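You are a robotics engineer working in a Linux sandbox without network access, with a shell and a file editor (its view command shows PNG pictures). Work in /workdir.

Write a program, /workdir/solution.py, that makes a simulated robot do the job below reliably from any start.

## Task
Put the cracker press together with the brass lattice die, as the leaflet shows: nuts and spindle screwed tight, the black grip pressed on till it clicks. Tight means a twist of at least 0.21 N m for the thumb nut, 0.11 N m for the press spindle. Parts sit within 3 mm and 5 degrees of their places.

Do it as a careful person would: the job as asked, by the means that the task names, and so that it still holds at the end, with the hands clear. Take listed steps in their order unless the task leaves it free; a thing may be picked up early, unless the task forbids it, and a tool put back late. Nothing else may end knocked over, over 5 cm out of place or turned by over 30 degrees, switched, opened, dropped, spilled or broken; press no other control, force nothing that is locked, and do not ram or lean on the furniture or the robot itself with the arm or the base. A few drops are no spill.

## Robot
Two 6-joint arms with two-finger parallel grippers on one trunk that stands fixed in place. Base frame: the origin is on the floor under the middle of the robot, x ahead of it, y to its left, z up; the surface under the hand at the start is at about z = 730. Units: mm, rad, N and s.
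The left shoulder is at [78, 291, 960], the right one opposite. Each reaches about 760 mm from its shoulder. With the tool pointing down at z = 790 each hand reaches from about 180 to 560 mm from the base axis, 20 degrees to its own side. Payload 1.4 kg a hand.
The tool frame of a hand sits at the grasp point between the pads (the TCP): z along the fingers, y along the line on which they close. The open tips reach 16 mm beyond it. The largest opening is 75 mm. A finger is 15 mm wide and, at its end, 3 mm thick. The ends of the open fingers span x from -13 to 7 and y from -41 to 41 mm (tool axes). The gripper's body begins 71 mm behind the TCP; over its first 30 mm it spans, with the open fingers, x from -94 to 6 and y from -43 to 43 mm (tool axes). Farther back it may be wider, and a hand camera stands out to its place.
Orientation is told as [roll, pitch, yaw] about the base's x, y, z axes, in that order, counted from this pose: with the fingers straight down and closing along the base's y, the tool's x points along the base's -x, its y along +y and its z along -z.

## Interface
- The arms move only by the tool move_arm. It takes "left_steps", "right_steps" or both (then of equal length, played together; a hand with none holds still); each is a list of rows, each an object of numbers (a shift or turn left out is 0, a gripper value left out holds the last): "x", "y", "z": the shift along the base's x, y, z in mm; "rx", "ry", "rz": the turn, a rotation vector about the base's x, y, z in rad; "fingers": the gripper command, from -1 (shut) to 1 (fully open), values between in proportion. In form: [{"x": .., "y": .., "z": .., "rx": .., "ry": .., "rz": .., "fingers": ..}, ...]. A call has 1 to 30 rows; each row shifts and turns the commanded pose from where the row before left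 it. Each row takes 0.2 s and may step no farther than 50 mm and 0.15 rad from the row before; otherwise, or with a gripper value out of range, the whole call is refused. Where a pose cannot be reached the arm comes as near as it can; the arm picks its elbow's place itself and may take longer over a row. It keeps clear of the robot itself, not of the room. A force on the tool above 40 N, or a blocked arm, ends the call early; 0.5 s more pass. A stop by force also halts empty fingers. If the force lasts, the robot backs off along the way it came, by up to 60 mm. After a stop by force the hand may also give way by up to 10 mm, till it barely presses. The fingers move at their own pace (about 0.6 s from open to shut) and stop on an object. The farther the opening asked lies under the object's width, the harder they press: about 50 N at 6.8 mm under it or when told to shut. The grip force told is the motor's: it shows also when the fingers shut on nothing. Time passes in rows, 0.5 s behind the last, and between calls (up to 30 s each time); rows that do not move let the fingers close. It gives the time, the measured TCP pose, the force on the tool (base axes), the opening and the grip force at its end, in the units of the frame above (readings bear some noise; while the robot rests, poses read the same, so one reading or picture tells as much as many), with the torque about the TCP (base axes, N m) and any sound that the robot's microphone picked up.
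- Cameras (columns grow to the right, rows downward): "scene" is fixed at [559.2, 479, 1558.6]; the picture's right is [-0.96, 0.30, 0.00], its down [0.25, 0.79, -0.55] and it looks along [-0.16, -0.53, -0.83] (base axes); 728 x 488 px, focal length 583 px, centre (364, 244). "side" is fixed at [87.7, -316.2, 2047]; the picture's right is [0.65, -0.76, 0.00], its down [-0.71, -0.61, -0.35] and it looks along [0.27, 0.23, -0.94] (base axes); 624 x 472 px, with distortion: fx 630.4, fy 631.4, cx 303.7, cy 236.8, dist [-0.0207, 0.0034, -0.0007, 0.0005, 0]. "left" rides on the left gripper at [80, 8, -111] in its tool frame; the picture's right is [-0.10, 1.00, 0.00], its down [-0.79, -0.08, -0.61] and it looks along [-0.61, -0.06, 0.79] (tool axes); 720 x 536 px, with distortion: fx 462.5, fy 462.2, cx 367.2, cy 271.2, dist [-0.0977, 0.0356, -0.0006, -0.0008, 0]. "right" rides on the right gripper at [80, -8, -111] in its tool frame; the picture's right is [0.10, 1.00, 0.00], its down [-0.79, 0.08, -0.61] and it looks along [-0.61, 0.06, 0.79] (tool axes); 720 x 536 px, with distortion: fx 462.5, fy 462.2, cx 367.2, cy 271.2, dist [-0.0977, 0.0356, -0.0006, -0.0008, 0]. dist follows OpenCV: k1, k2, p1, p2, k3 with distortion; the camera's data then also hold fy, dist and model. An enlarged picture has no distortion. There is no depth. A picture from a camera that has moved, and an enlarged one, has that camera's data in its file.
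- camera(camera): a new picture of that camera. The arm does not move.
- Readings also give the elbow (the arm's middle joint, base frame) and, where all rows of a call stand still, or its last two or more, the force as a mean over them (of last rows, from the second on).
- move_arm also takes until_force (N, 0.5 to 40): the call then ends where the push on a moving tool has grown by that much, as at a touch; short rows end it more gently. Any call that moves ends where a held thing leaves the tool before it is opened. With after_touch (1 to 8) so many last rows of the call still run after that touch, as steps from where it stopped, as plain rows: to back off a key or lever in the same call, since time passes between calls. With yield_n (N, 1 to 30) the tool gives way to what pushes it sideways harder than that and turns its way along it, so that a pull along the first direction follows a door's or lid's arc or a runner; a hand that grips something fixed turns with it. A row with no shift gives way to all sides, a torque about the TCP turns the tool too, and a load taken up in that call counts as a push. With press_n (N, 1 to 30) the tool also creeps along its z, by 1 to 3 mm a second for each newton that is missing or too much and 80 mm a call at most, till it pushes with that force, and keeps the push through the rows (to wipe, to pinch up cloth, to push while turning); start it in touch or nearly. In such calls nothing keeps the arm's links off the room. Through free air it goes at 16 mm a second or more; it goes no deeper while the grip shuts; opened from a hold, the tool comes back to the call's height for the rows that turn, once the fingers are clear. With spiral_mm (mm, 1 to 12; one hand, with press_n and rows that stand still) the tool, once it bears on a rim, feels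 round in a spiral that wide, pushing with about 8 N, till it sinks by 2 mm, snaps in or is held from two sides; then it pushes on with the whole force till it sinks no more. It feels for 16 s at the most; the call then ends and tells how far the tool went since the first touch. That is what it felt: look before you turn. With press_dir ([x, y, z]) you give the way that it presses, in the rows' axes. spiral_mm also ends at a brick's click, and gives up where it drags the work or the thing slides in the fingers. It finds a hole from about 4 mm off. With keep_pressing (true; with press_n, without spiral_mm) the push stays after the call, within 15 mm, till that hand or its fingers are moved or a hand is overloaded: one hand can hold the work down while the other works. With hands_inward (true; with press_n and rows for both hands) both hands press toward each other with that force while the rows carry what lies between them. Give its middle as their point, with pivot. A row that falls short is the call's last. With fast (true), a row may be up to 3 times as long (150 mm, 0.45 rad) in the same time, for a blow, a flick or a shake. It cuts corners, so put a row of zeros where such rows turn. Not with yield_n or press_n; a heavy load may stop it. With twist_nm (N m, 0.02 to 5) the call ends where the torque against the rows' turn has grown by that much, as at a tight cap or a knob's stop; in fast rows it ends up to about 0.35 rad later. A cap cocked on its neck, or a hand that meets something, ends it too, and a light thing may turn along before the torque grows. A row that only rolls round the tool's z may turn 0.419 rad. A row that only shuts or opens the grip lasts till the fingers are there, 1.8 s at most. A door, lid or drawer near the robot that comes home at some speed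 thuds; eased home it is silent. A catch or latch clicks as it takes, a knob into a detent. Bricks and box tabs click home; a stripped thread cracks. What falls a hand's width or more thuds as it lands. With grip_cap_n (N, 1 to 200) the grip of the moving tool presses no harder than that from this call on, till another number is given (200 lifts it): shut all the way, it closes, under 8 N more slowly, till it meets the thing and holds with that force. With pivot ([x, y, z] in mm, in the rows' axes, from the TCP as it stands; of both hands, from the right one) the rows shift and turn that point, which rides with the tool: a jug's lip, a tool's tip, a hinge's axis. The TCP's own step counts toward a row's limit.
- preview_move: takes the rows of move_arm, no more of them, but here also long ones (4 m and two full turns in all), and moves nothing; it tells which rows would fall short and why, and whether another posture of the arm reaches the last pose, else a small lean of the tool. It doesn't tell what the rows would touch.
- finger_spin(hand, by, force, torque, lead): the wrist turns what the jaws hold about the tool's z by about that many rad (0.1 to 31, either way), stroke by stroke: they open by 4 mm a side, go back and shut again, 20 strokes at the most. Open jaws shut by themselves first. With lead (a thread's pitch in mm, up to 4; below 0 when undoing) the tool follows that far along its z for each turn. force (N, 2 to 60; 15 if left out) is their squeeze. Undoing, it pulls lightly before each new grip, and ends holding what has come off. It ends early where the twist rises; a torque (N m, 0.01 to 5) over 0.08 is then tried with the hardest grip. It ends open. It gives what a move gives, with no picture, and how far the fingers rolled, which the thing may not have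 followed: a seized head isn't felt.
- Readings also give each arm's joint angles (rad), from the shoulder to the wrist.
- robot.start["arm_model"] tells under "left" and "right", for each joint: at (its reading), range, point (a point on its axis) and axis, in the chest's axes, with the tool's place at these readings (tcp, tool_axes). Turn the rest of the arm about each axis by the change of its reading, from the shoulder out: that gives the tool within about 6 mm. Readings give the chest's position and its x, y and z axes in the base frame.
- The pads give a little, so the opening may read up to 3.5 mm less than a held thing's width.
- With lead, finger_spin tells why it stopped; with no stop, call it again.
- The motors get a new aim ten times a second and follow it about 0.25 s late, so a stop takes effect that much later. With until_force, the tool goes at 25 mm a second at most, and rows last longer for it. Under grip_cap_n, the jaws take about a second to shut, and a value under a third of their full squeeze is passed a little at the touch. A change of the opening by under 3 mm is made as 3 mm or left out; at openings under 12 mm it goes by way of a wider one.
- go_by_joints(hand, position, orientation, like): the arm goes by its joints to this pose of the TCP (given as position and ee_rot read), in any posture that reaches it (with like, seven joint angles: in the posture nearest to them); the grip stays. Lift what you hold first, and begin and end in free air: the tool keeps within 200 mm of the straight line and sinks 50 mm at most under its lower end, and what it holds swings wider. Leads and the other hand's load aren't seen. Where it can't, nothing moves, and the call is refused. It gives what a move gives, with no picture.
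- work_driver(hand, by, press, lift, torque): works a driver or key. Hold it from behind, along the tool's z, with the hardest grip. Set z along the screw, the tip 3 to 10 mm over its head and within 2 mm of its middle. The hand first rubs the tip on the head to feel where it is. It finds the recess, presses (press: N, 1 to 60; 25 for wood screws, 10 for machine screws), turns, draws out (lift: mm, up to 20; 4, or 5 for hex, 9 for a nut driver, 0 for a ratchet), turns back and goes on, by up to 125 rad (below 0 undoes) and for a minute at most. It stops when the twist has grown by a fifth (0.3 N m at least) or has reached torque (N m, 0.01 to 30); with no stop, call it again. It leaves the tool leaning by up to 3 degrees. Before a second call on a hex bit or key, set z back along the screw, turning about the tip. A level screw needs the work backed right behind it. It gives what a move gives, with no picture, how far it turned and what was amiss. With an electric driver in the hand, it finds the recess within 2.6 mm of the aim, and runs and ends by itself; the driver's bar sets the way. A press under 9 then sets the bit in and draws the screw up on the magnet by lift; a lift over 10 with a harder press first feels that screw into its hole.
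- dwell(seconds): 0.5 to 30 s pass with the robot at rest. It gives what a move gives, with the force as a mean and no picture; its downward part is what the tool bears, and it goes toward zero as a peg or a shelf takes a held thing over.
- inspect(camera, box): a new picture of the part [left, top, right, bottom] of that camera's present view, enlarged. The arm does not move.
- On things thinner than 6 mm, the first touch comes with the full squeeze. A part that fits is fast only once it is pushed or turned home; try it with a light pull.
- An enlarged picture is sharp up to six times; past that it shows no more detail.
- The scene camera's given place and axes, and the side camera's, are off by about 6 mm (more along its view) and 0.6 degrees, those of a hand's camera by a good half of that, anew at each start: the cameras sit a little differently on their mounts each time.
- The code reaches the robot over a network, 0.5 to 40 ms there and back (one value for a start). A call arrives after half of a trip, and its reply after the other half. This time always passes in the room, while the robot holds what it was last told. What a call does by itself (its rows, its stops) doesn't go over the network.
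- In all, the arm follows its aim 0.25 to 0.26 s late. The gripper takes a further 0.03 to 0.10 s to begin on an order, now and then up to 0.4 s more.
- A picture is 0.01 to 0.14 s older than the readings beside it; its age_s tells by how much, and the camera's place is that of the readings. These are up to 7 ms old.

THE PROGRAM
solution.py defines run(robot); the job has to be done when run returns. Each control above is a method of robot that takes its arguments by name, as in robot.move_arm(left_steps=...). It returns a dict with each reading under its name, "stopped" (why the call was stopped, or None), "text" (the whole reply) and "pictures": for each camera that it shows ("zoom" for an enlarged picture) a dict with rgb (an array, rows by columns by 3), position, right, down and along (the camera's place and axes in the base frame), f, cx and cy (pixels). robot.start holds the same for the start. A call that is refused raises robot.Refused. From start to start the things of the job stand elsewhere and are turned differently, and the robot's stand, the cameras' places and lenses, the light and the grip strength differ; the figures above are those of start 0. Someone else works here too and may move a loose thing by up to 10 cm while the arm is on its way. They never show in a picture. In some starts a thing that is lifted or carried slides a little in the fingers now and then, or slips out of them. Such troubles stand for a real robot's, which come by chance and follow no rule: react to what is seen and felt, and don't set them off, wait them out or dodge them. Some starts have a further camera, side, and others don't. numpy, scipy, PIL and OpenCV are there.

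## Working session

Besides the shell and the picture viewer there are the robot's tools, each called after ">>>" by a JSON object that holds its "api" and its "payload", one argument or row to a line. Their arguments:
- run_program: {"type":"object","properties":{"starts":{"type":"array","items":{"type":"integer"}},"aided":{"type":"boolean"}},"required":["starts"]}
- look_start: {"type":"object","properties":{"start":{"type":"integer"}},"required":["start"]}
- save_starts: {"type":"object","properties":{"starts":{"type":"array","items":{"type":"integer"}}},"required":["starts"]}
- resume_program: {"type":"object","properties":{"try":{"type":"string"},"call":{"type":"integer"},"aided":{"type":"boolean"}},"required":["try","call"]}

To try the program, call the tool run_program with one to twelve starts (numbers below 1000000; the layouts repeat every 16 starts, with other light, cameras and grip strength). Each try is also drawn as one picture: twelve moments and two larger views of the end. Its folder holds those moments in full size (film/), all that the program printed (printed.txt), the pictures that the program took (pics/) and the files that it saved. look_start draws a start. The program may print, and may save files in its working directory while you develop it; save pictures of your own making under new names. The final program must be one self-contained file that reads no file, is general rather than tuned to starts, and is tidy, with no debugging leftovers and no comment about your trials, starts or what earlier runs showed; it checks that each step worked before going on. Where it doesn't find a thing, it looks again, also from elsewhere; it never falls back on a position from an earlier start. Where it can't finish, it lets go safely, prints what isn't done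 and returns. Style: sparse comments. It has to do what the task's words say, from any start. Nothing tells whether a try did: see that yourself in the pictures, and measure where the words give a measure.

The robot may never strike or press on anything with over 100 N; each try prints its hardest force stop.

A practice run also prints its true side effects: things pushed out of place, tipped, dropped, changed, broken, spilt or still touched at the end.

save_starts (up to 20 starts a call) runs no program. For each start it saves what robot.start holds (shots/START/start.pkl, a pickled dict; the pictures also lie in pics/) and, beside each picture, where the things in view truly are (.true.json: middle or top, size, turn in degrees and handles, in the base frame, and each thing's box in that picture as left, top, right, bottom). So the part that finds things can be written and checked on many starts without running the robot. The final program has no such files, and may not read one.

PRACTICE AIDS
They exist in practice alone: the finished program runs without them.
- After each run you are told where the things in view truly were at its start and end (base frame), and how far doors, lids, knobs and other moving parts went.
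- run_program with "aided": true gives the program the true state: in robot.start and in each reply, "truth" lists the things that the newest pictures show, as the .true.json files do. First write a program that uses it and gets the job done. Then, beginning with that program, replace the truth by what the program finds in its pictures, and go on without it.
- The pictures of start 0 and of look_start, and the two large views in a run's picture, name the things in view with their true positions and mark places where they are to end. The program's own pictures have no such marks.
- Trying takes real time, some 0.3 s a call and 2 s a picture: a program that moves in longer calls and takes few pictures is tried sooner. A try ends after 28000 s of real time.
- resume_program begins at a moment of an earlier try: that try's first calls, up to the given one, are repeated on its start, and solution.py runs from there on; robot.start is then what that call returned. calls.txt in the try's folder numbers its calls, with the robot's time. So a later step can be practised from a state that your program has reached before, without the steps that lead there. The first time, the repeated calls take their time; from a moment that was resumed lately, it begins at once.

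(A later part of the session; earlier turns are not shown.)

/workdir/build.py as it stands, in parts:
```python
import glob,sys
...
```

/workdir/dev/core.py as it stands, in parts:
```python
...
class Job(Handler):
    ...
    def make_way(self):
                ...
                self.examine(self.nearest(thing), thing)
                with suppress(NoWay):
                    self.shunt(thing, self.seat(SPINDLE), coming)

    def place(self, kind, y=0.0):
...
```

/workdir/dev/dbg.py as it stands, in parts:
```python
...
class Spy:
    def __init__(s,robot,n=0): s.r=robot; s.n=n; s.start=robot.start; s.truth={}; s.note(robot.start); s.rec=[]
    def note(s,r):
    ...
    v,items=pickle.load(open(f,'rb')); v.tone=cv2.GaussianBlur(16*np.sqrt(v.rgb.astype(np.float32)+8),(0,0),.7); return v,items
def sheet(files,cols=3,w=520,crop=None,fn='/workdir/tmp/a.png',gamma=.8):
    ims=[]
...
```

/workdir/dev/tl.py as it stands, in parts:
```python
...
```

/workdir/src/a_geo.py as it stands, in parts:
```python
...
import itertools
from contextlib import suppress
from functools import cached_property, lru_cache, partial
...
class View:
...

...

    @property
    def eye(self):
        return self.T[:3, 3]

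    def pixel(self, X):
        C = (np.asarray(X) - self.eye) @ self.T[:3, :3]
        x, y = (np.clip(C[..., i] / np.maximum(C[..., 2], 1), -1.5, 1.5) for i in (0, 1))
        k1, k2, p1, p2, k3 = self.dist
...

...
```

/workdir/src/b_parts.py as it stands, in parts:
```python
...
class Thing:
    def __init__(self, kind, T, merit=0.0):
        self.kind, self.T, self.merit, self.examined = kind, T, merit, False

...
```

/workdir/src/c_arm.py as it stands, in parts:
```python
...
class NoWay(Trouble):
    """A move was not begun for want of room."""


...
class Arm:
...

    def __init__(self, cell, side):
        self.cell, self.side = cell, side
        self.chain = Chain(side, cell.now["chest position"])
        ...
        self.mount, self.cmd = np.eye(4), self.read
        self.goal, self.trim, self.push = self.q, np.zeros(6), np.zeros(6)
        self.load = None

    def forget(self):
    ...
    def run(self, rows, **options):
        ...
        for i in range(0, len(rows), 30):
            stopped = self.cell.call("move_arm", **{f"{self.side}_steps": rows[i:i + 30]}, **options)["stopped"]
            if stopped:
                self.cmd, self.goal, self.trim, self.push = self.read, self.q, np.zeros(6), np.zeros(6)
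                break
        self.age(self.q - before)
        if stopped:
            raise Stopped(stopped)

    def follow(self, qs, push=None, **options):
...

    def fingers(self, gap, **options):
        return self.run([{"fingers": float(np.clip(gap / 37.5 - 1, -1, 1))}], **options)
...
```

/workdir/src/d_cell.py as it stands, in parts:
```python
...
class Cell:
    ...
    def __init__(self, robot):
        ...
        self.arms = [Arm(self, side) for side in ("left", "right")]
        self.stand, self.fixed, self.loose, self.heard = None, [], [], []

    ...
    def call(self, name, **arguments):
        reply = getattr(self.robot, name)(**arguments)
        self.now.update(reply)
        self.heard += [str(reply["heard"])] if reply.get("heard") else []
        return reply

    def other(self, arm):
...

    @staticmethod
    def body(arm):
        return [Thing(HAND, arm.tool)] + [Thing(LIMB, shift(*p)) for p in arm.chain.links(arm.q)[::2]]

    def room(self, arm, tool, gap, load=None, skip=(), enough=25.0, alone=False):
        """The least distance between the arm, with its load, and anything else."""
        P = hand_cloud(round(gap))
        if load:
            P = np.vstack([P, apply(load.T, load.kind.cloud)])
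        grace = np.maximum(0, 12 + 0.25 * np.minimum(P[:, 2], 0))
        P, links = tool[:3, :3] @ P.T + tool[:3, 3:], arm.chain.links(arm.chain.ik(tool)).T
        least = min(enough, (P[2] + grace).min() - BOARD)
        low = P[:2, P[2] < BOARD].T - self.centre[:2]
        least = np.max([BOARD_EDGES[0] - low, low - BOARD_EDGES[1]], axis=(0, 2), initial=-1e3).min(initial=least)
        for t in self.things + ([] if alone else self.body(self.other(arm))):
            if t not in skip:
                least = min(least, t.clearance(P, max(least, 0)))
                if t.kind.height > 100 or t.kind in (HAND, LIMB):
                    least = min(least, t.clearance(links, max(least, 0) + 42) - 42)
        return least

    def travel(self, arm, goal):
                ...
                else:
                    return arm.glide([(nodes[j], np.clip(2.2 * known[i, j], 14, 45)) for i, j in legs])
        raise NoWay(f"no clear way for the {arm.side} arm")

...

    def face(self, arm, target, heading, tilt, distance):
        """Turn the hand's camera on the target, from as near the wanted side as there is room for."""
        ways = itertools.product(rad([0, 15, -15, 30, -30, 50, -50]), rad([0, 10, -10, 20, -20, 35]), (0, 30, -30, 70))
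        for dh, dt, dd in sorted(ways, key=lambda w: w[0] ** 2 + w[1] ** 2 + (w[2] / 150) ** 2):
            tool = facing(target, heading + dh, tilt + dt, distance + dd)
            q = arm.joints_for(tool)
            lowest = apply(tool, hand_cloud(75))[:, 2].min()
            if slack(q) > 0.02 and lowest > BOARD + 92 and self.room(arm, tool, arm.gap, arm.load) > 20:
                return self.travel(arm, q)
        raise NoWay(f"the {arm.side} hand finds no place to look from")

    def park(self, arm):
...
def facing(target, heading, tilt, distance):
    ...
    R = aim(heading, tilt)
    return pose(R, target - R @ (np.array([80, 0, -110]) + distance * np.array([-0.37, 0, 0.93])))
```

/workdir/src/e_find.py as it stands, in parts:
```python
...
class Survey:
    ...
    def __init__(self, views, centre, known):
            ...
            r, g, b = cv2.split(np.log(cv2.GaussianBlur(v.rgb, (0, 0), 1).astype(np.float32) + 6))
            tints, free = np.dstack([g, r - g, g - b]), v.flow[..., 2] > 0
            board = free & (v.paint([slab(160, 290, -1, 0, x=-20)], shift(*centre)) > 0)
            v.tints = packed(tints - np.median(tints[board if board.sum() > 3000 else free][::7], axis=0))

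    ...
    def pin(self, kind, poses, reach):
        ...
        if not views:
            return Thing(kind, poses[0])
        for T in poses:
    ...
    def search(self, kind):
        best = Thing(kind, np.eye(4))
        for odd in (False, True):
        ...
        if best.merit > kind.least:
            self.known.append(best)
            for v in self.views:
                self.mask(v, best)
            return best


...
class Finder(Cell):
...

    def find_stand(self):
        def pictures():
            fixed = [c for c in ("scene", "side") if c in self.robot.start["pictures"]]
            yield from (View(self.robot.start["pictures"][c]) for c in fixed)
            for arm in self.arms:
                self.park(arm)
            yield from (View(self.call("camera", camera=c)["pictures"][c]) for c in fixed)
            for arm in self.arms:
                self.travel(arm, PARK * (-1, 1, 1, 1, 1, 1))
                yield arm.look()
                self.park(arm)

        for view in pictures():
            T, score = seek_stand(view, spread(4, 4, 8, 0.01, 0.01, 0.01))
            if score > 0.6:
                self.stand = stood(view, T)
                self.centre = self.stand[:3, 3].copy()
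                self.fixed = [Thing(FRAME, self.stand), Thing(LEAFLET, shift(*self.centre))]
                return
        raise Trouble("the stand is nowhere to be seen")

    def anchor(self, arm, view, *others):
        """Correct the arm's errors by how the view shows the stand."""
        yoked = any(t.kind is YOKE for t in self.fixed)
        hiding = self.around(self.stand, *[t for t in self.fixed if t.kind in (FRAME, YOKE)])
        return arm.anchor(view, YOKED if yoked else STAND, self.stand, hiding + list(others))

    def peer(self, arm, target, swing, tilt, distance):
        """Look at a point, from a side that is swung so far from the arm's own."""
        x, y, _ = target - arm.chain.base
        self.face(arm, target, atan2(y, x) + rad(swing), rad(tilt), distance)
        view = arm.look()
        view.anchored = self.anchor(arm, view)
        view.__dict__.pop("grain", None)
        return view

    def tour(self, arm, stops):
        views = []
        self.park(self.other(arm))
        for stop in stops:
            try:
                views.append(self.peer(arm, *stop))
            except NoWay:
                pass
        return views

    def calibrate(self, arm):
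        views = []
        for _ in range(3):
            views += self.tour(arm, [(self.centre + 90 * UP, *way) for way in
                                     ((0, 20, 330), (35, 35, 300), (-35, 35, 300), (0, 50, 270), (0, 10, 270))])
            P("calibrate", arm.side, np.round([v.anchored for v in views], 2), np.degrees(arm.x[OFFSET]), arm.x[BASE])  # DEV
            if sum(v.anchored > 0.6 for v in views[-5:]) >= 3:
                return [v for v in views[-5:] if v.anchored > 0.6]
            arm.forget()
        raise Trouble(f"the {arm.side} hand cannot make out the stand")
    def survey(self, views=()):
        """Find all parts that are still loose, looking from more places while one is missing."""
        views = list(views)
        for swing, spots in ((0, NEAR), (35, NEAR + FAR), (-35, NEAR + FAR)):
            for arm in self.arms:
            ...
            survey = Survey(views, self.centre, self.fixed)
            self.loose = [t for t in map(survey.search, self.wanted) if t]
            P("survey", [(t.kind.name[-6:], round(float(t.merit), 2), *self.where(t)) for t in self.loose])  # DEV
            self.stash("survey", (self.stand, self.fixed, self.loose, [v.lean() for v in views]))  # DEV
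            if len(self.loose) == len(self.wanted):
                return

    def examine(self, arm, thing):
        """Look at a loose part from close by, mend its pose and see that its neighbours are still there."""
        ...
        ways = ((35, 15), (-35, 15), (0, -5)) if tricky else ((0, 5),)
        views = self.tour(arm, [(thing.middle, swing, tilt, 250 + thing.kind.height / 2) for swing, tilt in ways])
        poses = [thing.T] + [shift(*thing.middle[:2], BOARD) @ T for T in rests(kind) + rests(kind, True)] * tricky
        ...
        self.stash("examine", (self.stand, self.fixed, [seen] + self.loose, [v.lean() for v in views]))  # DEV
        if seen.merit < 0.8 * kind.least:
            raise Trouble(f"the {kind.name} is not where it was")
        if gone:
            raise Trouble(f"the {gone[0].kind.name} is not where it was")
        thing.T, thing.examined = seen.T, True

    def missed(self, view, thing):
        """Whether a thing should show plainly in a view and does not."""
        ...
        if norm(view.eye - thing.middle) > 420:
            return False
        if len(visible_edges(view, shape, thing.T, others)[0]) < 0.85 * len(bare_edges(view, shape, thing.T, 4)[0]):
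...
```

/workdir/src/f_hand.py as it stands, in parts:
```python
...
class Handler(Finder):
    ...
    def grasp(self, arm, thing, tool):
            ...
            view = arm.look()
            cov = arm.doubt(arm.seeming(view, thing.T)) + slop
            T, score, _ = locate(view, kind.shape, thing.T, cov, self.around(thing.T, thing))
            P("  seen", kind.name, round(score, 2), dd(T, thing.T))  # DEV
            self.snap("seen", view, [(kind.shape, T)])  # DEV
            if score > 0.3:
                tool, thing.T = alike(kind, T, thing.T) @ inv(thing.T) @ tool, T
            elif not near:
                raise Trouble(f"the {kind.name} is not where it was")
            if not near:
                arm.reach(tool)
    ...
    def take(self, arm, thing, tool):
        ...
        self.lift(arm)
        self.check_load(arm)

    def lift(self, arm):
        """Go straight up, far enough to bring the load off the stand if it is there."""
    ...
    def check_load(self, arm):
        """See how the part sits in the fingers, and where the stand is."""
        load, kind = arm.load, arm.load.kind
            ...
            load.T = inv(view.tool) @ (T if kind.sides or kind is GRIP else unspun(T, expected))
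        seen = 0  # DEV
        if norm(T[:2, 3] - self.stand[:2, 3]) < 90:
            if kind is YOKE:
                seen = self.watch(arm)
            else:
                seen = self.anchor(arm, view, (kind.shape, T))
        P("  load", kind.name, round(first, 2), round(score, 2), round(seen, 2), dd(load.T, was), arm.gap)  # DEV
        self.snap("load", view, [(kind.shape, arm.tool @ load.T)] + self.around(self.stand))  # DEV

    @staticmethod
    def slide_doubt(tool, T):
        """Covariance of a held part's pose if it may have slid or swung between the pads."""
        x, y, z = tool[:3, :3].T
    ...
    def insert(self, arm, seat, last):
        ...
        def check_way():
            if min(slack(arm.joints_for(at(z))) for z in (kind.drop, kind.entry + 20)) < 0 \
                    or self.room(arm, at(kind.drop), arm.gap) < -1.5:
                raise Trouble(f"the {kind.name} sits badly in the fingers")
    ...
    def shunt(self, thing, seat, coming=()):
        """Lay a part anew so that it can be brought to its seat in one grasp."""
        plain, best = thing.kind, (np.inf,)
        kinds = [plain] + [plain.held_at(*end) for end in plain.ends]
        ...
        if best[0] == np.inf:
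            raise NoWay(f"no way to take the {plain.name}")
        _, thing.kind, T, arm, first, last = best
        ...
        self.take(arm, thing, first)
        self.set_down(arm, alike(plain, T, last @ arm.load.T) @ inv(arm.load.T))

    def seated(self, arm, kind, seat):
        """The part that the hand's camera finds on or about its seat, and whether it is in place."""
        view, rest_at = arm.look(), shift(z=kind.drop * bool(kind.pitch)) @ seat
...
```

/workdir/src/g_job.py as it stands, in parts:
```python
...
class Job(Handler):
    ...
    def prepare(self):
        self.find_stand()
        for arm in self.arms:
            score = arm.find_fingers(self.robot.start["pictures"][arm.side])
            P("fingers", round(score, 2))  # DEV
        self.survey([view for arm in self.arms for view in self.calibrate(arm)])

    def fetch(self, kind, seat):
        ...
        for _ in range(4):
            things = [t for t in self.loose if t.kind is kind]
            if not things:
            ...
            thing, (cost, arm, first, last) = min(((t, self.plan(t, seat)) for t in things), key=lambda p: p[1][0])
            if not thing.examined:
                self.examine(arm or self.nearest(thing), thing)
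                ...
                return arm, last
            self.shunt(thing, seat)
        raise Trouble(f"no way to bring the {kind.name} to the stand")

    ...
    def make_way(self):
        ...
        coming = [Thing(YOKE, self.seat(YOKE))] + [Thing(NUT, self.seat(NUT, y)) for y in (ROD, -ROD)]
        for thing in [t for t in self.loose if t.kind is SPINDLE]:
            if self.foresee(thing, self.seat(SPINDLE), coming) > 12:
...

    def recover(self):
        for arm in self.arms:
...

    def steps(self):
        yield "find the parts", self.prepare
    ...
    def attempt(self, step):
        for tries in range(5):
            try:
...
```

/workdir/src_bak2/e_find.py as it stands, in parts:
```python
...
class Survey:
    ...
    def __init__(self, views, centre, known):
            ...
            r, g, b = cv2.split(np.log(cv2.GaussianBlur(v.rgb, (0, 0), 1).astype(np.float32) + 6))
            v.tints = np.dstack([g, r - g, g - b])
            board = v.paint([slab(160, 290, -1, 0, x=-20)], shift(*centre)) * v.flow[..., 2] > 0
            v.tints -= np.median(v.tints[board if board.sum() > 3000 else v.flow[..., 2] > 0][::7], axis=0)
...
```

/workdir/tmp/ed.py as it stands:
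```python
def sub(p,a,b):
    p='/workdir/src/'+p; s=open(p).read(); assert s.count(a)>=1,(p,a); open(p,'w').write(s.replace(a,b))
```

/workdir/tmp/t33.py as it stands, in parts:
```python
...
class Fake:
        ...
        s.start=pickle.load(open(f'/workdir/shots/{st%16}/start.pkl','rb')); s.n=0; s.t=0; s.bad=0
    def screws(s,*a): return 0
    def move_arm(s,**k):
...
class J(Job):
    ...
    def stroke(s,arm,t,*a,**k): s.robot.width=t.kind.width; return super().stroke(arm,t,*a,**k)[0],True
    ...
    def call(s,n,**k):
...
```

```bash
cd /workdir && cat >> tmp/t39.py <<'E'
print('-----')
def first(t): 
    m=re.search(r'\(row (\d+):',t); return int(m.group(1)) if m else None
def mine(q,r):
    T=L.fk(q); P=T[:3,:3]@hand_cloud(75).T+T[:3,3:]; links=L.links(q).T
    body=[Thing(HAND,R.fk(r))]+[Thing(LIMB,shift(*p)) for p in R.links(r)[::2]]
    return min(min(t.clearance(P,200),t.clearance(links,242)-42) for t in body)
bad=[];good=[]
for q,r,t in o:
    if r is None or 'body' in t: continue
    f=first(t)
    if f: qq=PARK+(q-PARK)*(f-5)/5; bad.append((mine(qq,r),D(pts(L,qq),pts(R,r),ks,ks),int(float(re.search(r'short by ([\d.]+)',t).group(1)))))
    else: good.append(mine(q,r))
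bad.sort(); print(np.array(bad[-12:]).T, np.sort(good)[:10])
print(mine(np.array([1.1,0.35,1.64,0.35,2.58,0.64]),np.array([ 0.29,0.89,0.64,1.34,0.87,-1.07])))
for q,r,t in o:
    if r is None and 'body' in t:
        f=first(t); p=pts(L,PARK+(q-PARK)*f/5); X=np.vstack([p[k] for k in ('fore','wr','hand','cam')]); i=norm(X[:,:2],axis=1).argmin(); print(X[i].round(),int(norm(X[i,:2])),i,end='; ')
E
python3 tmp/t39.py | sed -n '/-----/,$p'
```

```text
-----
[[ -0.66  -0.57   0.8    1.71   4.2   10.33  12.78  13.72  15.8   16.64  18.25  29.21]
 [103.08 101.4  117.18 116.99 121.26 119.79 112.75 102.48  97.93 135.91 119.16 150.77]
 [ 29.    38.    17.     5.     8.    31.    32.     3.    20.     8.     5.    22.  ]] [-44.11 -37.27 -34.8  -34.57 -34.45 -25.58 -20.85 -20.46 -16.11 -15.11]
46.987124815886744
[108.  18. 960.] 108 11; [161.  65. 815.] 173 18; [159.  61. 942.] 170 10; [139.  43. 886.] 144 18; [139. 102. 917.] 172 11; [127. 120. 921.] 175 18; [126.  77. 841.] 147 18; [ 127.   41. 1112.] 133 1; [ 125.   27. 1043.] 127 5; [133.  45. 938.] 140 8; [ 83.  -2. 834.] 83 18; [ 65. 115. 939.] 132 18; [169.  26. 885.] 170 17; [ 74.  30. 839.] 79 18; [ 175.   84. 1047.] 193 7; [110. 219. 941.] 245 18; [137.  35. 989.] 141 7; [ 148.   34. 1152.] 151 4; [113. -63. 851.] 129 18; [ 132.   34. 1040.] 135 6; [ 92.   3. 884.] 91 11; [ 106.    6. 1028.] 105 8; [114. -37. 864.] 120 18; [178.  85. 811.] 197 18; [ 154.   49. 1095.] 161 1; [186. 173. 819.] 254 18; [149.  65. 767.] 162 18; [164.  95. 963.] 189 8; 
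```

```bash
cd /workdir && cat > tmp/t40.py <<'E'
import sys; sys.path.insert(0,'/workdir/dev')
from dbg import *
np.set_printoptions(precision=2,suppress=True,linewidth=160)
n,j,_=pickle.load(open('runs/029_start46/ck_17.pkl','rb')); print(j.stand[:3,3])
a=j.arms[1]
_,arm,tool,_=j.plan(j.screw_at(GRIP,0),j.seat(GRIP)); q=arm.joints_for(tool); print(arm.side,q,np.degrees(atan2(tool[1,2],tool[0,2])))
for F in (16,20):
    d=arm.chain.jacobian(q).T@np.r_[0,0,-F,0,0,0]/STIFFNESS; print(F,d,dd(arm.chain.fk(q+d),arm.chain.fk(q)))
for x,y in ((485,0),(485,75),(535,-75),(535,0)):
  for a in j.arms:
    a.forget(); best=[]
    for h in range(-180,180,10):
      for t in range(0,91,5):
        for roll in (0,90,180,270):
          T=pose(aim(rad(h),rad(t))@turn(rad(roll)*UP),(x,y,980))@shift(*-PAD); q=a.joints_for(T)
          if slack(q)>.03:
            d=a.chain.jacobian(q).T@np.r_[0,0,-20,0,0,0]/STIFFNESS; e=diff(a.chain.fk(q+d),a.chain.fk(q)); best.append((round(abs(d).max(),3),h,t,roll,round(norm(e[:3])),round(norm(e[3:]),2)))
    best.sort(); print(x,y,a.side,best[:2],[b for b in best if b[3]==0][:1])
E
python3 tmp/t40.py; grep -h -B1 -A8 -i "press" runs/026*/log.txt | head -40 | cut -c1-200
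```

```text
[487.98 -33.23 742.  ]
right [0.6  0.36 1.48 0.53 1.6  0.04] 29.822588204110737
16 [ 0.    0.1   0.08  0.23 -0.   -0.  ] [-60.85 -40.76 -91.07 -12.98  19.34   0.13]
20 [ 0.    0.12  0.1   0.29 -0.   -0.  ] [ -78.63  -52.7  -107.96  -16.22   24.18    0.15]
485 0 left [(np.float64(0.134), -20, 20, 90, 102, np.float64(0.36)), (np.float64(0.135), -90, 40, 0, 103, np.float64(0.36))] [(np.float64(0.135), -90, 40, 0, 103, np.float64(0.36))]
485 0 right [(np.float64(0.134), 20, 20, 270, 102, np.float64(0.36)), (np.float64(0.135), 50, 20, 90, 103, np.float64(0.36))] [(np.float64(0.135), 90, 40, 0, 103, np.float64(0.36))]
485 75 left [(np.float64(0.115), -90, 30, 0, 80, np.float64(0.28)), (np.float64(0.115), -80, 25, 0, 78, np.float64(0.28))] [(np.float64(0.115), -90, 30, 0, 80, np.float64(0.28))]
485 75 right [(np.float64(0.131), 100, 85, 90, 112, np.float64(0.28)), (np.float64(0.172), -10, 80, 270, 124, np.float64(0.35))] [(np.float64(0.186), -10, 50, 0, 129, np.float64(0.44))]
535 -75 left [(np.float64(0.142), 20, 85, 90, 125, np.float64(0.3)), (np.float64(0.149), 20, 90, 90, 115, np.float64(0.28))] [(np.float64(0.204), -100, 80, 0, 147, np.float64(0.47))]
535 -75 right [(np.float64(0.134), 10, 20, 270, 103, np.float64(0.36)), (np.float64(0.135), 80, 40, 0, 104, np.float64(0.36))] [(np.float64(0.135), 80, 40, 0, 104, np.float64(0.36))]
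535 0 left [(np.float64(0.135), -90, 85, 270, 110, np.float64(0.28)), (np.float64(0.167), 20, 80, 90, 122, np.float64(0.34))] [(np.float64(0.181), 20, 50, 0, 127, np.float64(0.43))]
535 0 right [(np.float64(0.135), 90, 85, 90, 110, np.float64(0.28)), (np.float64(0.167), -20, 80, 270, 122, np.float64(0.34))] [(np.float64(0.181), -20, 50, 0, 127, np.float64(0.43))]
```

```bash
cd /workdir && ls runs/02[0-6]*/log.txt; grep -l -i snap runs/02*/log.txt; for f in $(grep -l -i snap runs/02[0-6]*/log.txt); do echo $f; grep -B12 -A6 -i snap $f | cut -c1-230; done | head -60
```

```text
runs/020_start2/log.txt
runs/021_start2/log.txt
runs/022_start2/log.txt
runs/023_start2/log.txt
runs/024_start2/log.txt
runs/025_start2/log.txt
runs/026_start2/log.txt
runs/026_start2/log.txt
runs/026_start2/log.txt
  load 0.51 0.68 [-0.42 -0.02  0.15  0.27  0.11  0.05] 52.9
push 7 [-1.41 -0.22  6.1  -1.66 -1.25  1.21] [485.0, -24.0, 972.0] 2 [1.6 0.1 8.8] None
{} a turn about the tool's z of: [2.094, -1.92]
chest position: [-0.2, 0.0, 959.9]
chest axes: [[1.0, 0.0, 0.0002], [0.0, 1.0, 0.0], [-0.0002, 0.0, 1.0]]
  load 0.49 0.63 [0.29 0.   0.8  0.06 0.27 0.02] 52.9
push 10 [-0.62 -0.01  4.24 -1.43 -1.17  1.11] [484.0, -24.0, 972.0] 2 [-2.6 -1.5  9.3] None
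{} a turn about the tool's z of: [2.269, -1.92]
chest position: [-0.3, 0.0, 959.9]
chest axes: [[1.0, 0.0, 0.0002], [0.0, 1.0, 0.0], [-0.0002, 0.0, 1.0]]
  load 0.55 0.64 [-0.48 -0.56  1.41  0.37  1.06 -0.05] 52.9
push 13 [ 0.28  0.06  3.86 -2.29 -0.91  1.17] [484.0, -25.0, 971.0] 2 [-2.2 -0.9 11.4] None
{'heard': 'snap'}  the tool's z of: [2.269, -1.92]
chest position: [-0.3, 0.0, 959.9]
chest axes: [[1.0, 0.0, 0.0002], [0.0, 1.0, 0.0], [-0.0002, 0.0, 1.0]]
heard: snap
  load 0.63 0.64 [-0.13 -0.14  0.16 -0.04  0.29  0.14] 52.9
push 16 [-0.5   0.03  3.35 -1.46 -1.38  0.86] [483.0, -25.0, 971.0] 2 [-0.5  0.1 14.5] None
{'heard': 'snap'} a turn about the tool's z of: [2.269, -1.92]
chest position: [-0.3, 0.0, 959.9]
chest axes: [[1.0, 0.0, 0.0003], [0.0, 1.0, 0.0], [-0.0003, 0.0, 1.0]]
  load 0.62 0.62 [-0.07 -0.04  0.07 -0.1   0.08 -0.05] 52.9
push 19 [-0.46  0.02  2.92 -1.28 -1.36  1.41] [483.0, -25.0, 971.0] 2 [ 3.4  3.5 19.4] None
```

```bash
cd /workdir && cp -r src src_bak3 && cat > tmp/p1.py <<'E'
import sys; sys.path.insert(0,'/workdir/tmp')
from ed import sub
sub('c_arm.py','''            stopped = self.cell.call("move_arm", **{f"{self.side}_steps": rows[i:i + 30]}, **options)["stopped"]
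            if stopped:
                self.cmd, self.goal, self.trim, self.push = self.read, self.q, np.zeros(6), np.zeros(6)
                break
        self.age(self.q - before)
        if stopped:
            raise Stopped(stopped)
''','''            reply = self.cell.call("move_arm", **{f"{self.side}_steps": rows[i:i + 30]}, **options)
            short = any("out of reach" in key for key in reply)
            if reply["stopped"] or short:
                self.cmd, self.goal, self.trim, self.push = self.read, self.q, np.zeros(6), np.zeros(6)
                break
        self.age(self.q - before)
        if reply["stopped"]:
            raise Stopped(reply["stopped"])
        if short:
            P("SHORT", [v for k, v in reply.items() if "out of reach" in k])  # DEV
            here = {key: self.reading(name).tolist() for key, name in
                    (("position", "position"), ("orientation", "ee_rot"), ("like", "joint angles"))}
            self.cell.call("go_by_joints", hand=self.side, **here)  # makes the commanded pose known again
            raise NoWay(f"the {self.side} arm fell short")
''')
sub('c_arm.py','''    """A move was not begun for want of room."""''','''    """A move was given up for want of room."""''')
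sub('c_arm.py','''    def __init__(self, cell, side):
        self.cell, self.side = cell, side''','''    load, free_level = None, 0.0

    def __init__(self, cell, side):
        self.cell, self.side = cell, side''')
sub('c_arm.py','''np.zeros(6), np.zeros(6)
        self.load = None
''','''np.zeros(6), np.zeros(6)
''')
sub('c_arm.py','''    def fingers(self, gap, **options):''','''    def withdraw(self):
        """Rise to the level from which the hand last went down."""
        rise = self.free_level - self.tool[2, 3]
        if rise > 3:
            self.reach(shift(z=rise) @ self.tool, pace=8)

    def fingers(self, gap, **options):''')
sub('d_cell.py','''PARK =''','''TRUNK = Thing(Kind("trunk", [disc(140, 740, 1140)]), np.eye(4))
CAMERA = np.array([80.0, 0.0, -110.0])
PARK =''')
sub('d_cell.py','''        reply = getattr(self.robot, name)(**arguments)
''','''        try:
            reply = getattr(self.robot, name)(**arguments)
        except self.robot.Refused as refusal:
            raise Trouble(f"the robot refused: {refusal}") from refusal
''')
sub('d_cell.py','''        for t in self.things + ([] if alone else self.body(self.other(arm))):
            if t not in skip:
                least = min(least, t.clearance(P, max(least, 0)))
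                if t.kind.height > 100 or t.kind in (HAND, LIMB):
                    least = min(least, t.clearance(links, max(least, 0) + 42) - 42)
''','''        for t in [TRUNK, *self.things, *([] if alone else self.body(self.other(arm)))]:
            if t not in skip:
                margin = 35 * (t.kind in (HAND, LIMB))
                least = min(least, t.clearance(P, max(least, 0) + margin) - margin)
                if t.kind.height > 100 or margin:
                    least = min(least, t.clearance(links, max(least, 0) + margin + 42) - margin - 42)
''')
sub('d_cell.py','''                    return arm.glide([(nodes[j], np.clip(2.2 * known[i, j], 14, 45)) for i, j in legs])
''','''                    arm.free_level = 0
                    arm.glide([(nodes[j], np.clip(2.2 * known[i, j], 14, 45)) for i, j in legs])
                    arm.free_level = arm.tool[2, 3]
                    return
''')
sub('d_cell.py','''    def face(self, arm, target, heading, tilt, distance):
        """Turn the hand's camera on the target, from as near the wanted side as there is room for."""
        ways = itertools.product(rad([0, 15, -15, 30, -30, 50, -50]), rad([0, 10, -10, 20, -20, 35]), (0, 30, -30, 70))
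        for dh, dt, dd in sorted(ways, key=lambda w: w[0] ** 2 + w[1] ** 2 + (w[2] / 150) ** 2):
            tool = facing(target, heading + dh, tilt + dt, distance + dd)
            q = arm.joints_for(tool)
            lowest = apply(tool, hand_cloud(75))[:, 2].min()
            if slack(q) > 0.02 and lowest > BOARD + 92 and self.room(arm, tool, arm.gap, arm.load) > 20:
                return self.travel(arm, q)
        raise NoWay(f"the {arm.side} hand finds no place to look from")
''','''    def sight(self, thing, eye):
        """The share of a thing that no other hides from the eye."""
        X = apply(thing.T, thing.kind.core)
        return 1 - np.any([hidden(shape, T, X, eye, -1) for shape, T in self.around(thing.T, thing)] + [X[:, 2] < 0], axis=0).mean()

    def face(self, arm, target, heading, tilt, distance, thing=None):
        """Turn the hand's camera on the target, from as near the wanted side as there is room and sight for."""
        places = []
        for dh, dt, dd in itertools.product(rad([0, 15, -15, 30, -30, 50, -50, 75, -75]), rad([0, 10, -10, 20, -20, 35]), (0, 30, -30, 70)):
            tool = facing(target, heading + dh, tilt + dt, distance + dd)
            if slack(arm.joints_for(tool)) > 0.02 and apply(tool, hand_cloud(75)[::4])[:, 2].min() > BOARD + 94:
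                covered = 1 - self.sight(thing, apply(tool, CAMERA)) if thing else 0
                places.append((dh ** 2 + dt ** 2 + (dd / 150) ** 2 + 4 * covered, tool))
        roomy = (tool for _, tool in sorted(places, key=lambda p: p[0]) if self.room(arm, tool, arm.gap, arm.load) > 20)
        for tool in itertools.islice(roomy, 0, 12, 3):
            with suppress(NoWay):
                return self.travel(arm, arm.joints_for(tool))
        raise NoWay(f"the {arm.side} hand finds no place to look from")
''')
sub('d_cell.py','''R @ (np.array([80, 0, -110]) + distance''','''R @ (CAMERA + distance''')
sub('e_find.py','''    def peer(self, arm, target, swing, tilt, distance):''','''    def peer(self, arm, target, swing, tilt, distance, thing=None):''')
sub('e_find.py','''rad(tilt), distance)
        view = arm.look()''','''rad(tilt), distance, thing)
        view = arm.look()''')
sub('e_find.py','''            try:
                views.append(self.peer(arm, *stop))
            except NoWay:
                pass
''','''            with suppress(NoWay):
                views.append(self.peer(arm, *stop))
''')
sub('e_find.py','''250 + thing.kind.height / 2) for swing''','''250 + thing.kind.height / 2, thing) for swing''')
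sub('e_find.py','''            self.loose = [t for t in map(survey.search, self.wanted) if t]
''','''            self.loose = [t for t in before if self.still_there(survey, t)]
            for thing in self.loose:
                survey.note(thing)
            self.loose += [t for t in map(survey.search, self.missing) if t]
''')
sub('e_find.py','''            if len(self.loose) == len(self.wanted):
                return
''','''            if not self.missing:
                break
        self.stale = False

    def still_there(self, survey, thing):
        if not survey.best_views(thing, 1):
            return thing.merit > 0
        seen = survey.pin(thing.kind, [thing.T], 5)
        thing.T, thing.examined = seen.T, False
        return seen.merit > 0.75 * thing.kind.least
''')
sub('e_find.py','''        views = list(views)
        for swing''','''        views, before = list(views), self.loose
        for swing''')
sub('e_find.py','''    @property
    def wanted(self):
        kinds = list(PARTS)
        for thing in self.fixed[2:]:
            kinds.remove(thing.kind)
        return kinds
''','''    stale = False

    @property
    def missing(self):
        return list((Counter(PARTS) - Counter(t.kind.plain for t in self.things)).elements())
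''')
sub('a_geo.py','from contextlib','from collections import Counter\nfrom contextlib')
sub('e_find.py','''            self.known.append(best)
            for v in self.views:
                self.mask(v, best)
            return best
''','''            self.note(best)
            return best

    def note(self, thing):
        self.known.append(thing)
        for v in self.views:
            self.mask(v, thing)
''')
sub('e_find.py','''        if seen.merit < 0.8 * kind.least:
            raise''','''        if seen.merit < 0.8 * kind.least:
            thing.merit = 0
            raise''')
sub('e_find.py','''        thing.T, thing.examined = seen.T, True''','''        thing.T, thing.merit, thing.examined = seen.T, seen.merit, True''')
sub('e_find.py','''np.median(tints[board if board.sum() > 3000 else free][::7], axis=0))''','''np.median(tints[board if board.sum() > 3000 else v.covered() == 0][::7], axis=0))''')
sub('e_find.py','''            tints, free = np.dstack([g, r - g, g - b]), v.flow[..., 2] > 0
            board = free & (''','''            tints = np.dstack([g, r - g, g - b])
            board = (v.flow[..., 2] > 0) & (''')
sub('f_hand.py','''            cov = arm.doubt(arm.seeming(view, thing.T)) + slop
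''','''            cov = spread(1.5, 1.5, 0.8, 0.008, 0.008, 0.02) if near else arm.doubt(arm.seeming(view, thing.T)) + slop
''')
sub('f_hand.py','''            if score > 0.3:
''','''            if score > (0.45 if near else 0.3):
''')
sub('f_hand.py','''            elif not near:
                raise''','''            elif not near:
                thing.merit = 0
                raise''')
sub('f_hand.py','''self.room(arm, at(kind.drop), arm.gap) < -1.5''','''self.room(arm, at(kind.drop), arm.gap, alone=True) < -1.5''')
E
python3 tmp/p1.py; grep -h "^  load" runs/029*/log.txt | awk '{n=0; for(i=1;i<=NF;i++) if($i ~ /^[0-9.]+$/ && n<3){v[++n]=$i}; if (v[3]>0) print $2,v[3]}' | sort -k1,1 -k2,2n | awk '{if($1!=p){print; p=$1}}'
```

```text
barrel 0.53
collar 0.63
grip 0.54
lattice 0.67
piston 0.58
sealing 0.77
spindle 0.6
thumb 0.58
yoke 0.5
```

```bash
cd /workdir && cat > tmp/p2.py <<'E'
import sys,re; sys.path.insert(0,'/workdir/tmp')
from ed import sub
def cut(p,a,b,new):
    p='/workdir/src/'+p; s=open(p).read(); i=s.index(a); j=s.index(b,i) if b else len(s); open(p,'w').write(s[:i]+new+s[j:])
sub('e_find.py','''        views, before = list(views), self.loose
''','''        views, before = list(views), [Thing(t.kind.plain, t.T, t.merit) for t in self.loose if t.merit]
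''')
cut('e_find.py','    def still_there','    def examine','''    @staticmethod
    def still_there(survey, thing):
        if not survey.best_views(thing, 1):
            return True
        seen = survey.pin(thing.kind, [thing.T], 5)
        thing.T = seen.T
        return seen.merit > 0.8 * thing.kind.least

    def find(self, kind):
        if self.stale:
            self.survey()
        things = [t for t in self.loose if t.kind is kind]
        if not things:
            raise Trouble(f"the {kind.name} is nowhere to be seen")
        return things

''')
cut('e_find.py','        if seen.merit < 0.8 * kind.least:\n            thing.merit','    def missed','''        gone += [thing] * bool(views and seen.merit < 0.8 * kind.least)
        if gone:
            self.lose(*gone)
        thing.T, thing.examined = seen.T, True

    @staticmethod
    def lose(*things):
        for thing in things:
            thing.merit = 0
        raise Trouble(f"the {things[-1].kind.name} is not where it was")

''')
sub('f_hand.py','''                thing.merit = 0
                raise Trouble(f"the {kind.name} is not where it was")''','''                self.lose(thing)''')
sub('b_parts.py','def __init__(self, kind, T, merit=0.0):','def __init__(self, kind, T, merit=1.0):')
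sub('e_find.py','return Thing(kind, poses[0])','return Thing(kind, poses[0], 0)')
sub('e_find.py','best = Thing(kind, np.eye(4))','best = Thing(kind, np.eye(4), 0)')
cut('e_find.py','    def find_stand','    def anchor','''    def find_stand(self):
        def pictures():
            fixed = [c for c in ("scene", "side") if c in self.robot.start["pictures"]]
            if self.stand is None:
                yield from (View(self.robot.start["pictures"][c]) for c in fixed)
            for arm in self.arms:
                self.park(arm)
            yield from (View(self.call("camera", camera=c)["pictures"][c]) for c in fixed)
            for arm in self.arms:
                self.travel(arm, PARK * (-1, 1, 1, 1, 1, 1))
                yield arm.look()
                self.park(arm)

        for view in pictures():
            T, score = seek_stand(view, spread(4, 4, 8, 0.01, 0.01, 0.01))
            P("stand", round(score, 2), stood(view, T)[:3, 3])  # DEV
            if score > (0.5 if self.fixed[2:] else 0.6):
                return stood(view, T)
        raise Trouble("the stand is nowhere to be seen")

    def check_stand(self):
        """Take new bearings if a hand does not see the stand where it should."""
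        def sighted(arm):
            stops = [(apply(self.stand, 90 * UP), swing, 30, 310) for swing in (0, 35, -35)]
            return any(view.anchored > 0.55 for stop in stops for view in self.tour(arm, [stop]))

        if not all(map(sighted, self.arms)):
            was, self.stand = self.stand, self.find_stand()
            for thing in self.fixed:
                if thing.kind is not LEAFLET:
                    thing.T = self.stand @ inv(was) @ thing.T
            for arm in self.arms:
                arm.forget()
                self.calibrate(arm)

''')
sub('e_find.py','[(self.centre + 90 * UP, *way) for way in','[(apply(self.stand, 90 * UP), *way) for way in')
sub('e_find.py','''            if sum(v.anchored > 0.6 for v in views[-5:]) >= 3:
                return [v for v in views[-5:] if v.anchored > 0.6]
''','''            good = [v for v in views if v.anchored > (0.52 if self.fixed[2:] else 0.6)]
            if len(good) >= 3:
                return good
''')
sub('e_find.py','''        views = []
        for _ in range(3):
            views += self.tour(arm, [(apply''','''        for _ in range(3):
            views = self.tour(arm, [(apply''')
sub('e_find.py','''                                     ((0, 20, 330)''','''                                    ((0, 20, 330)''')
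sub('g_job.py','''        self.find_stand()
''','''        self.stand = self.find_stand()
        self.centre = self.stand[:3, 3].copy()
        self.fixed = [Thing(FRAME, self.stand), Thing(LEAFLET, shift(*self.centre))]
''')
cut('g_job.py','            things = [t for t in self.loose if t.kind is kind]','            if not thing.examined','''            thing, (cost, arm, first, last) = min(((t, self.plan(t, seat)) for t in self.find(kind)), key=lambda p: p[1][0])
''')
sub('g_job.py','''            self.shunt(thing, seat)
        raise''','''            if not self.shunt(thing, seat):
                break
        raise''')
cut('g_job.py','        for thing in [t for t in self.loose if t.kind is SPINDLE]','    # ----','''        thing, = self.find(SPINDLE)
        if self.foresee(thing, self.seat(SPINDLE), coming) > 12:
            self.examine(self.nearest(thing), thing)
            self.shunt(thing, self.seat(SPINDLE), coming)

    def place(self, kind, y=0.0):
        seat = self.seat(kind, y)
        if kind in self.missing and self.seated(kind, seat):
            return
        arm, last = self.fetch(kind, seat)
        self.insert(arm, seat, last)
        self.release(arm)
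        if not self.seated(kind, seat, arm):
            raise Trouble(f"the {kind.name} does not sit right")

''')
sub('f_hand.py','''            raise NoWay(f"no way to take the {plain.name}")''','''            return False''')
sub('f_hand.py','''@ inv(arm.load.T))

    def seated''','''@ inv(arm.load.T))
        return True

    def seated''')
sub('f_hand.py','brought to its seat in one grasp."""\n        plain','brought to its seat in one grasp; False if there is no way."""\n        plain')
cut('f_hand.py','    def seated',None,'''    def seated(self, kind, seat, near=None):
        """Whether a part is seen in its place. One that is seen askew there counts as loose."""
        def views():
            if near:
                yield near, near.look()
            for swing, arm in itertools.product((0, 35), self.arms):
                yield from ((arm, view) for view in self.tour(arm, [(due.middle, swing, 15, 240, due)]))

        due, askew = Thing(kind, shift(z=kind.drop * bool(kind.pitch)) @ seat), []
        doubt = spread(1, 1, 2, 0.03, 0.03, 0.02 + 0.3 * (kind is GRIP))
        for arm, view in views():
            self.anchor(arm, view, (kind.shape, due.T))
            T, score, _ = locate(view, kind.shape, due.T, doubt, self.around(seat))
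            P("  seated", kind.name, round(score, 2), dd(T, due.T))  # DEV
            self.snap("seated", view, [(kind.shape, T)] + self.around(self.stand))  # DEV
            off = T[:3, 3] - due.T[:3, 3]
            if score > 0.45 and norm(off[:2]) < 2.8 and abs(off[2]) < 2.8 + bool(kind.pitch) and lean(T) < rad(5):
                self.fixed.append(due)
                return True
            T, score, _ = locate(view, kind.shape, shift(z=4) @ due.T, doubt + spread(4, 4, 4, 0.1, 0.1, 0), self.around(seat))
            if score > 0.55 and apply(T, kind.middle)[2] > due.middle[2]:
                askew.append(Thing(kind, T, score))
        if len(askew) > 1:
            self.loose.append(max(askew, key=lambda t: t.merit))
        return False
''')
sub('f_hand.py','''        """See how the part sits in the fingers, and where the stand is."""''','''        """See how the part sits in the fingers, and where the stand is. Gives how clearly the stand showed."""''')
sub('f_hand.py','''        seen = 0  # DEV
        if norm(T[:2, 3] - self.stand[:2, 3]) < 90:
            if kind is YOKE:
                seen = self.watch(arm)
            else:
                seen = self.anchor(arm, view, (kind.shape, T))
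''','''        seen = 0
        if norm(T[:2, 3] - self.stand[:2, 3]) < 90:
            seen = self.watch(arm) if kind is YOKE else self.anchor(arm, view, (kind.shape, T))
''')
sub('f_hand.py','''self.around(self.stand))  # DEV

    @staticmethod
    def slide''','''self.around(self.stand))  # DEV
        return seen

    @staticmethod
    def slide''')
sub('f_hand.py','''        self.check_load(arm)
        for attempt in range(4):
            check_way()''','''        if self.check_load(arm) < 0.35:
            raise Trouble("the stand is not where it was")
        for attempt in range(4):
            check_way()''')
cut('g_job.py','    def recover','    def steps','''    def free_hands(self):
        for arm in self.arms:
            if not self.holds(arm):
                arm.load = None
                if arm.reading("gripper_force") > 2:
                    arm.fingers(arm.gap + 12)
            arm.withdraw()
        for arm in self.arms:
            if arm.load:
                self.park(self.other(arm))
                self.put_back(arm)
        for arm in self.arms:
            self.park(arm)

    def recover(self):
        self.stale = True
        self.free_hands()
        if self.stand is not None:
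            self.check_stand()

''')
sub('g_job.py','for tries in range(5):','for tries in range(6):')
sub('g_job.py','''                break
        for arm in self.arms:
            self.park(arm)
''','''                break
        for _ in range(3):
            with suppress(Trouble):
                return self.free_hands()
''')
sub('d_cell.py','''self.stand, self.fixed, self.loose, self.heard = None, [], [], []''','''self.stand, self.centre, self.fixed, self.loose, self.heard = None, np.zeros(3), [], [], []''')
E
python3 tmp/p2.py && python3 build.py && sed -i 's/^    def screws(s,\*a): return 0/    Refused=KeyError\n    def screws(s,*a): return 0/; s/super().shunt(\*a)/return super().shunt(*a)/' tmp/t33.py && sed -i 's/s.r=robot; s.n=n;/s.r=robot; s.Refused=robot.Refused; s.n=n;/' dev/dbg.py && python3 - <<'E'
s=open('/workdir/tmp/t33.py').read()
if 'def face' not in s:
    s=s.replace("    def tour(s,arm,stops):","""    def face(s,arm,target,heading,tilt,distance,thing=None):
        super().face(arm,target,heading,tilt,distance,thing); T=arm.tool
        if heading==0: print('[watch',np.degrees([atan2(T[1,2],T[0,2]),acos(-T[2,2])]).round(),round(norm(apply(T,CAMERA)-target)),end='] ')
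        if thing and s.sight(thing,apply(T,CAMERA))<.9: print('[sight',thing.kind.name,round(s.sight(thing,apply(T,CAMERA)),2),end='] ')
    def tour(s,arm,stops):""")
    open('/workdir/tmp/t33.py','w').write(s)
E
cd tmp; (timeout 550 python3 t33.py 32 33 34 35 36 37 > o1.txt 2>&1 &  timeout 550 python3 t33.py 38 39 40 41 44 46 > o2.txt 2>&1; wait); tail -n 20 o1.txt o2.txt | cut -c1-400
```

```text
==> o1.txt <==
32 [shunt] [ shunt 10.91093098799182 51 [0, -200, 14, 90]] [watch [-30.  80.] 240] Traceback (most recent call last):
  File "/workdir/tmp/t33.py", line 67, in <module>
    try: step()
         ~~~~^^
  File "/workdir/dev/core.py", line 1844, in click
    self.seated(arm, GRIP, seat)
    ~~~~~~~~~~~^^^^^^^^^^^^^^^^^
  File "/workdir/dev/core.py", line 1651, in seated
    due, askew = Thing(kind, shift(z=kind.drop * bool(kind.pitch)) @ seat), []
                                     ^^^^^^^^^
AttributeError: 'Arm' object has no attribute 'drop'

==> o2.txt <==
38 [watch [-15.  80.] 240] Traceback (most recent call last):
  File "/workdir/tmp/t33.py", line 67, in <module>
    try: step()
         ~~~~^^
  File "/workdir/dev/core.py", line 1844, in click
    self.seated(arm, GRIP, seat)
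    ~~~~~~~~~~~^^^^^^^^^^^^^^^^^
  File "/workdir/dev/core.py", line 1651, in seated
    due, askew = Thing(kind, shift(z=kind.drop * bool(kind.pitch)) @ seat), []
                                     ^^^^^^^^^
AttributeError: 'Arm' object has no attribute 'drop'
```

```bash
cd /workdir && sed -i 's/self.seated(arm, GRIP, seat)/self.seated(GRIP, seat, arm)/' src/g_job.py && cat > tmp/e4.py <<'E'
import os; os.environ['OPENBLAS_NUM_THREADS']='1'
from dbg import *
import traceback
np.set_printoptions(precision=2,suppress=True,linewidth=200)
def ramp(j,arm,tool,forces):
    thing=j.screw_at(GRIP,0); j.grasp(arm,thing,tool); down=arm.tool
    try:
        for F in forces:
            arm.reach(down,-F*UP,rows=2); e=diff(arm.cmd,arm.read); t=j.robot.truth
            P(F,arm.reading('wrist_force'),'moved',dd(arm.tool,down)[:5],'err',round(norm(e[:3])),round(norm(e[3:]),2),arm.chain.ik(arm.cmd)-arm.q,j.heard,t['hand grip']['centre'],t['press stand']['centre'] if 'press stand' in t else 0); j.heard.clear()
        arm.reach(down,rows=3)
    except Trouble as e: P('X',e)
    j.release(arm); j.fixed.append(thing); arm.look(); P(j.robot.truth['hand grip'],j.robot.screws(0))
def run(robot):
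    cv2.setNumThreads(1); j,_=restore(robot,'/workdir/runs/029_start46/ck_17.pkl')
    try:
        arm=j.arms[1]; thing=j.screw_at(GRIP,0); c=[]
        for t in range(10,86,5):
            for T in grasps(GRIP,rad(t),thing.T):
                q=arm.joints_for(T); d=arm.chain.jacobian(q).T@np.r_[0,0,-25,0,0,0]/STIFFNESS
                if min(slack(q),slack(q+d),slack(arm.joints_for(shift(z=33)@T)))>.03 and j.room(arm,T,66,skip=[thing],alone=True)>6: c.append((abs(d).max(),t,round(np.degrees(atan2(T[1,2],T[0,2]))),norm(diff(arm.chain.fk(q+d),arm.chain.fk(q))[:3]),T))
        c.sort(key=lambda x:x[0]); P([np.round(x[:4],2) for x in c[:6]])
        ramp(j,arm,c[0][4],[4,8,12,14,16,18,20,22,24,26,28,30,32,34])
        _,arm,tool,_=j.plan(j.screw_at(GRIP,0),j.seat(GRIP))
        ramp(j,arm,tool,[8,14,16,17,18,19,20,21,22,23,24,25])
    except Exception: P(traceback.format_exc())
E
python3 build.py tmp/e4.py
```

```text
(no output)
```

>>> {"api": "resume_program", "payload": {
  "try": "029_start46",
  "call": 788,
  "aided": true
}}

```text
start 46: the program ran to its end; ended at 1548 s after 55 calls; force stops 0; side effects: none; picture: runs/032_start46/film.png
truly, at the start (base frame, mm): lattice die middle [439.0, 222.0, 759.0], turned -124.0 degrees; sealing ring middle [359.0, 57.0, 746.0], turned -16.0 degrees; press barrel middle [539.0, 142.0, 782.0], turned 180.0 degrees; piston middle [465.0, 125.0, 767.0], turned -90.0 degrees; barrel collar middle [549.0, 258.0, 749.0], turned 175.0 degrees; press yoke middle [314.0, -73.0, 748.0], turned -77.0 degrees; thumb nut middle [392.0, -346.0, 744.0], turned 173.0 degrees; thumb nut middle [385.0, -112.0, 749.0], turned -17.0 degrees; press spindle middle [552.0, -323.0, 756.0], turned -51.0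 degrees; hand grip middle [503.0, -243.0, 757.0], turned 3.0 degrees; star die middle [350.0, 215.0, 759.0], turned -90.0 degrees; press stand middle [485.0, -25.0, 847.0], turned -90.0 degrees
truly, at the end (base frame, mm): lattice die middle [484.0, -25.0, 823.0], turned -124.0 degrees; sealing ring middle [484.0, -24.0, 826.0], turned -72.0 degrees; press barrel middle [484.0, -25.0, 870.0], turned 135.0 degrees; piston middle [484.0, -25.0, 865.0], turned -105.0 degrees; barrel collar middle [483.0, -24.0, 911.0], turned 145.0 degrees; press yoke middle [485.0, -25.0, 925.0], turned -90.0 degrees; thumb nut middle [485.0, -85.0, 938.0], turned -26.0 degrees; thumb nut middle [486.0, 35.0, 938.0], turned -116.0 degrees; press spindle middle [485.0, -25.0, 938.0], turned 174.0 degrees; hand grip middle [485.0, -25.0, 968.0], turned 23.0 degrees; press stand middle [485.0, -25.0, 847.0], turned -90.0 degrees; plywood work board middle [570.0, -25.0, 747.0], turned -90.0 degrees; leaflet middle [734.0, -25.0, 875.0], turned -90.0 degrees; star die middle [350.0, 215.0, 759.0], turned -90.0 degrees
```

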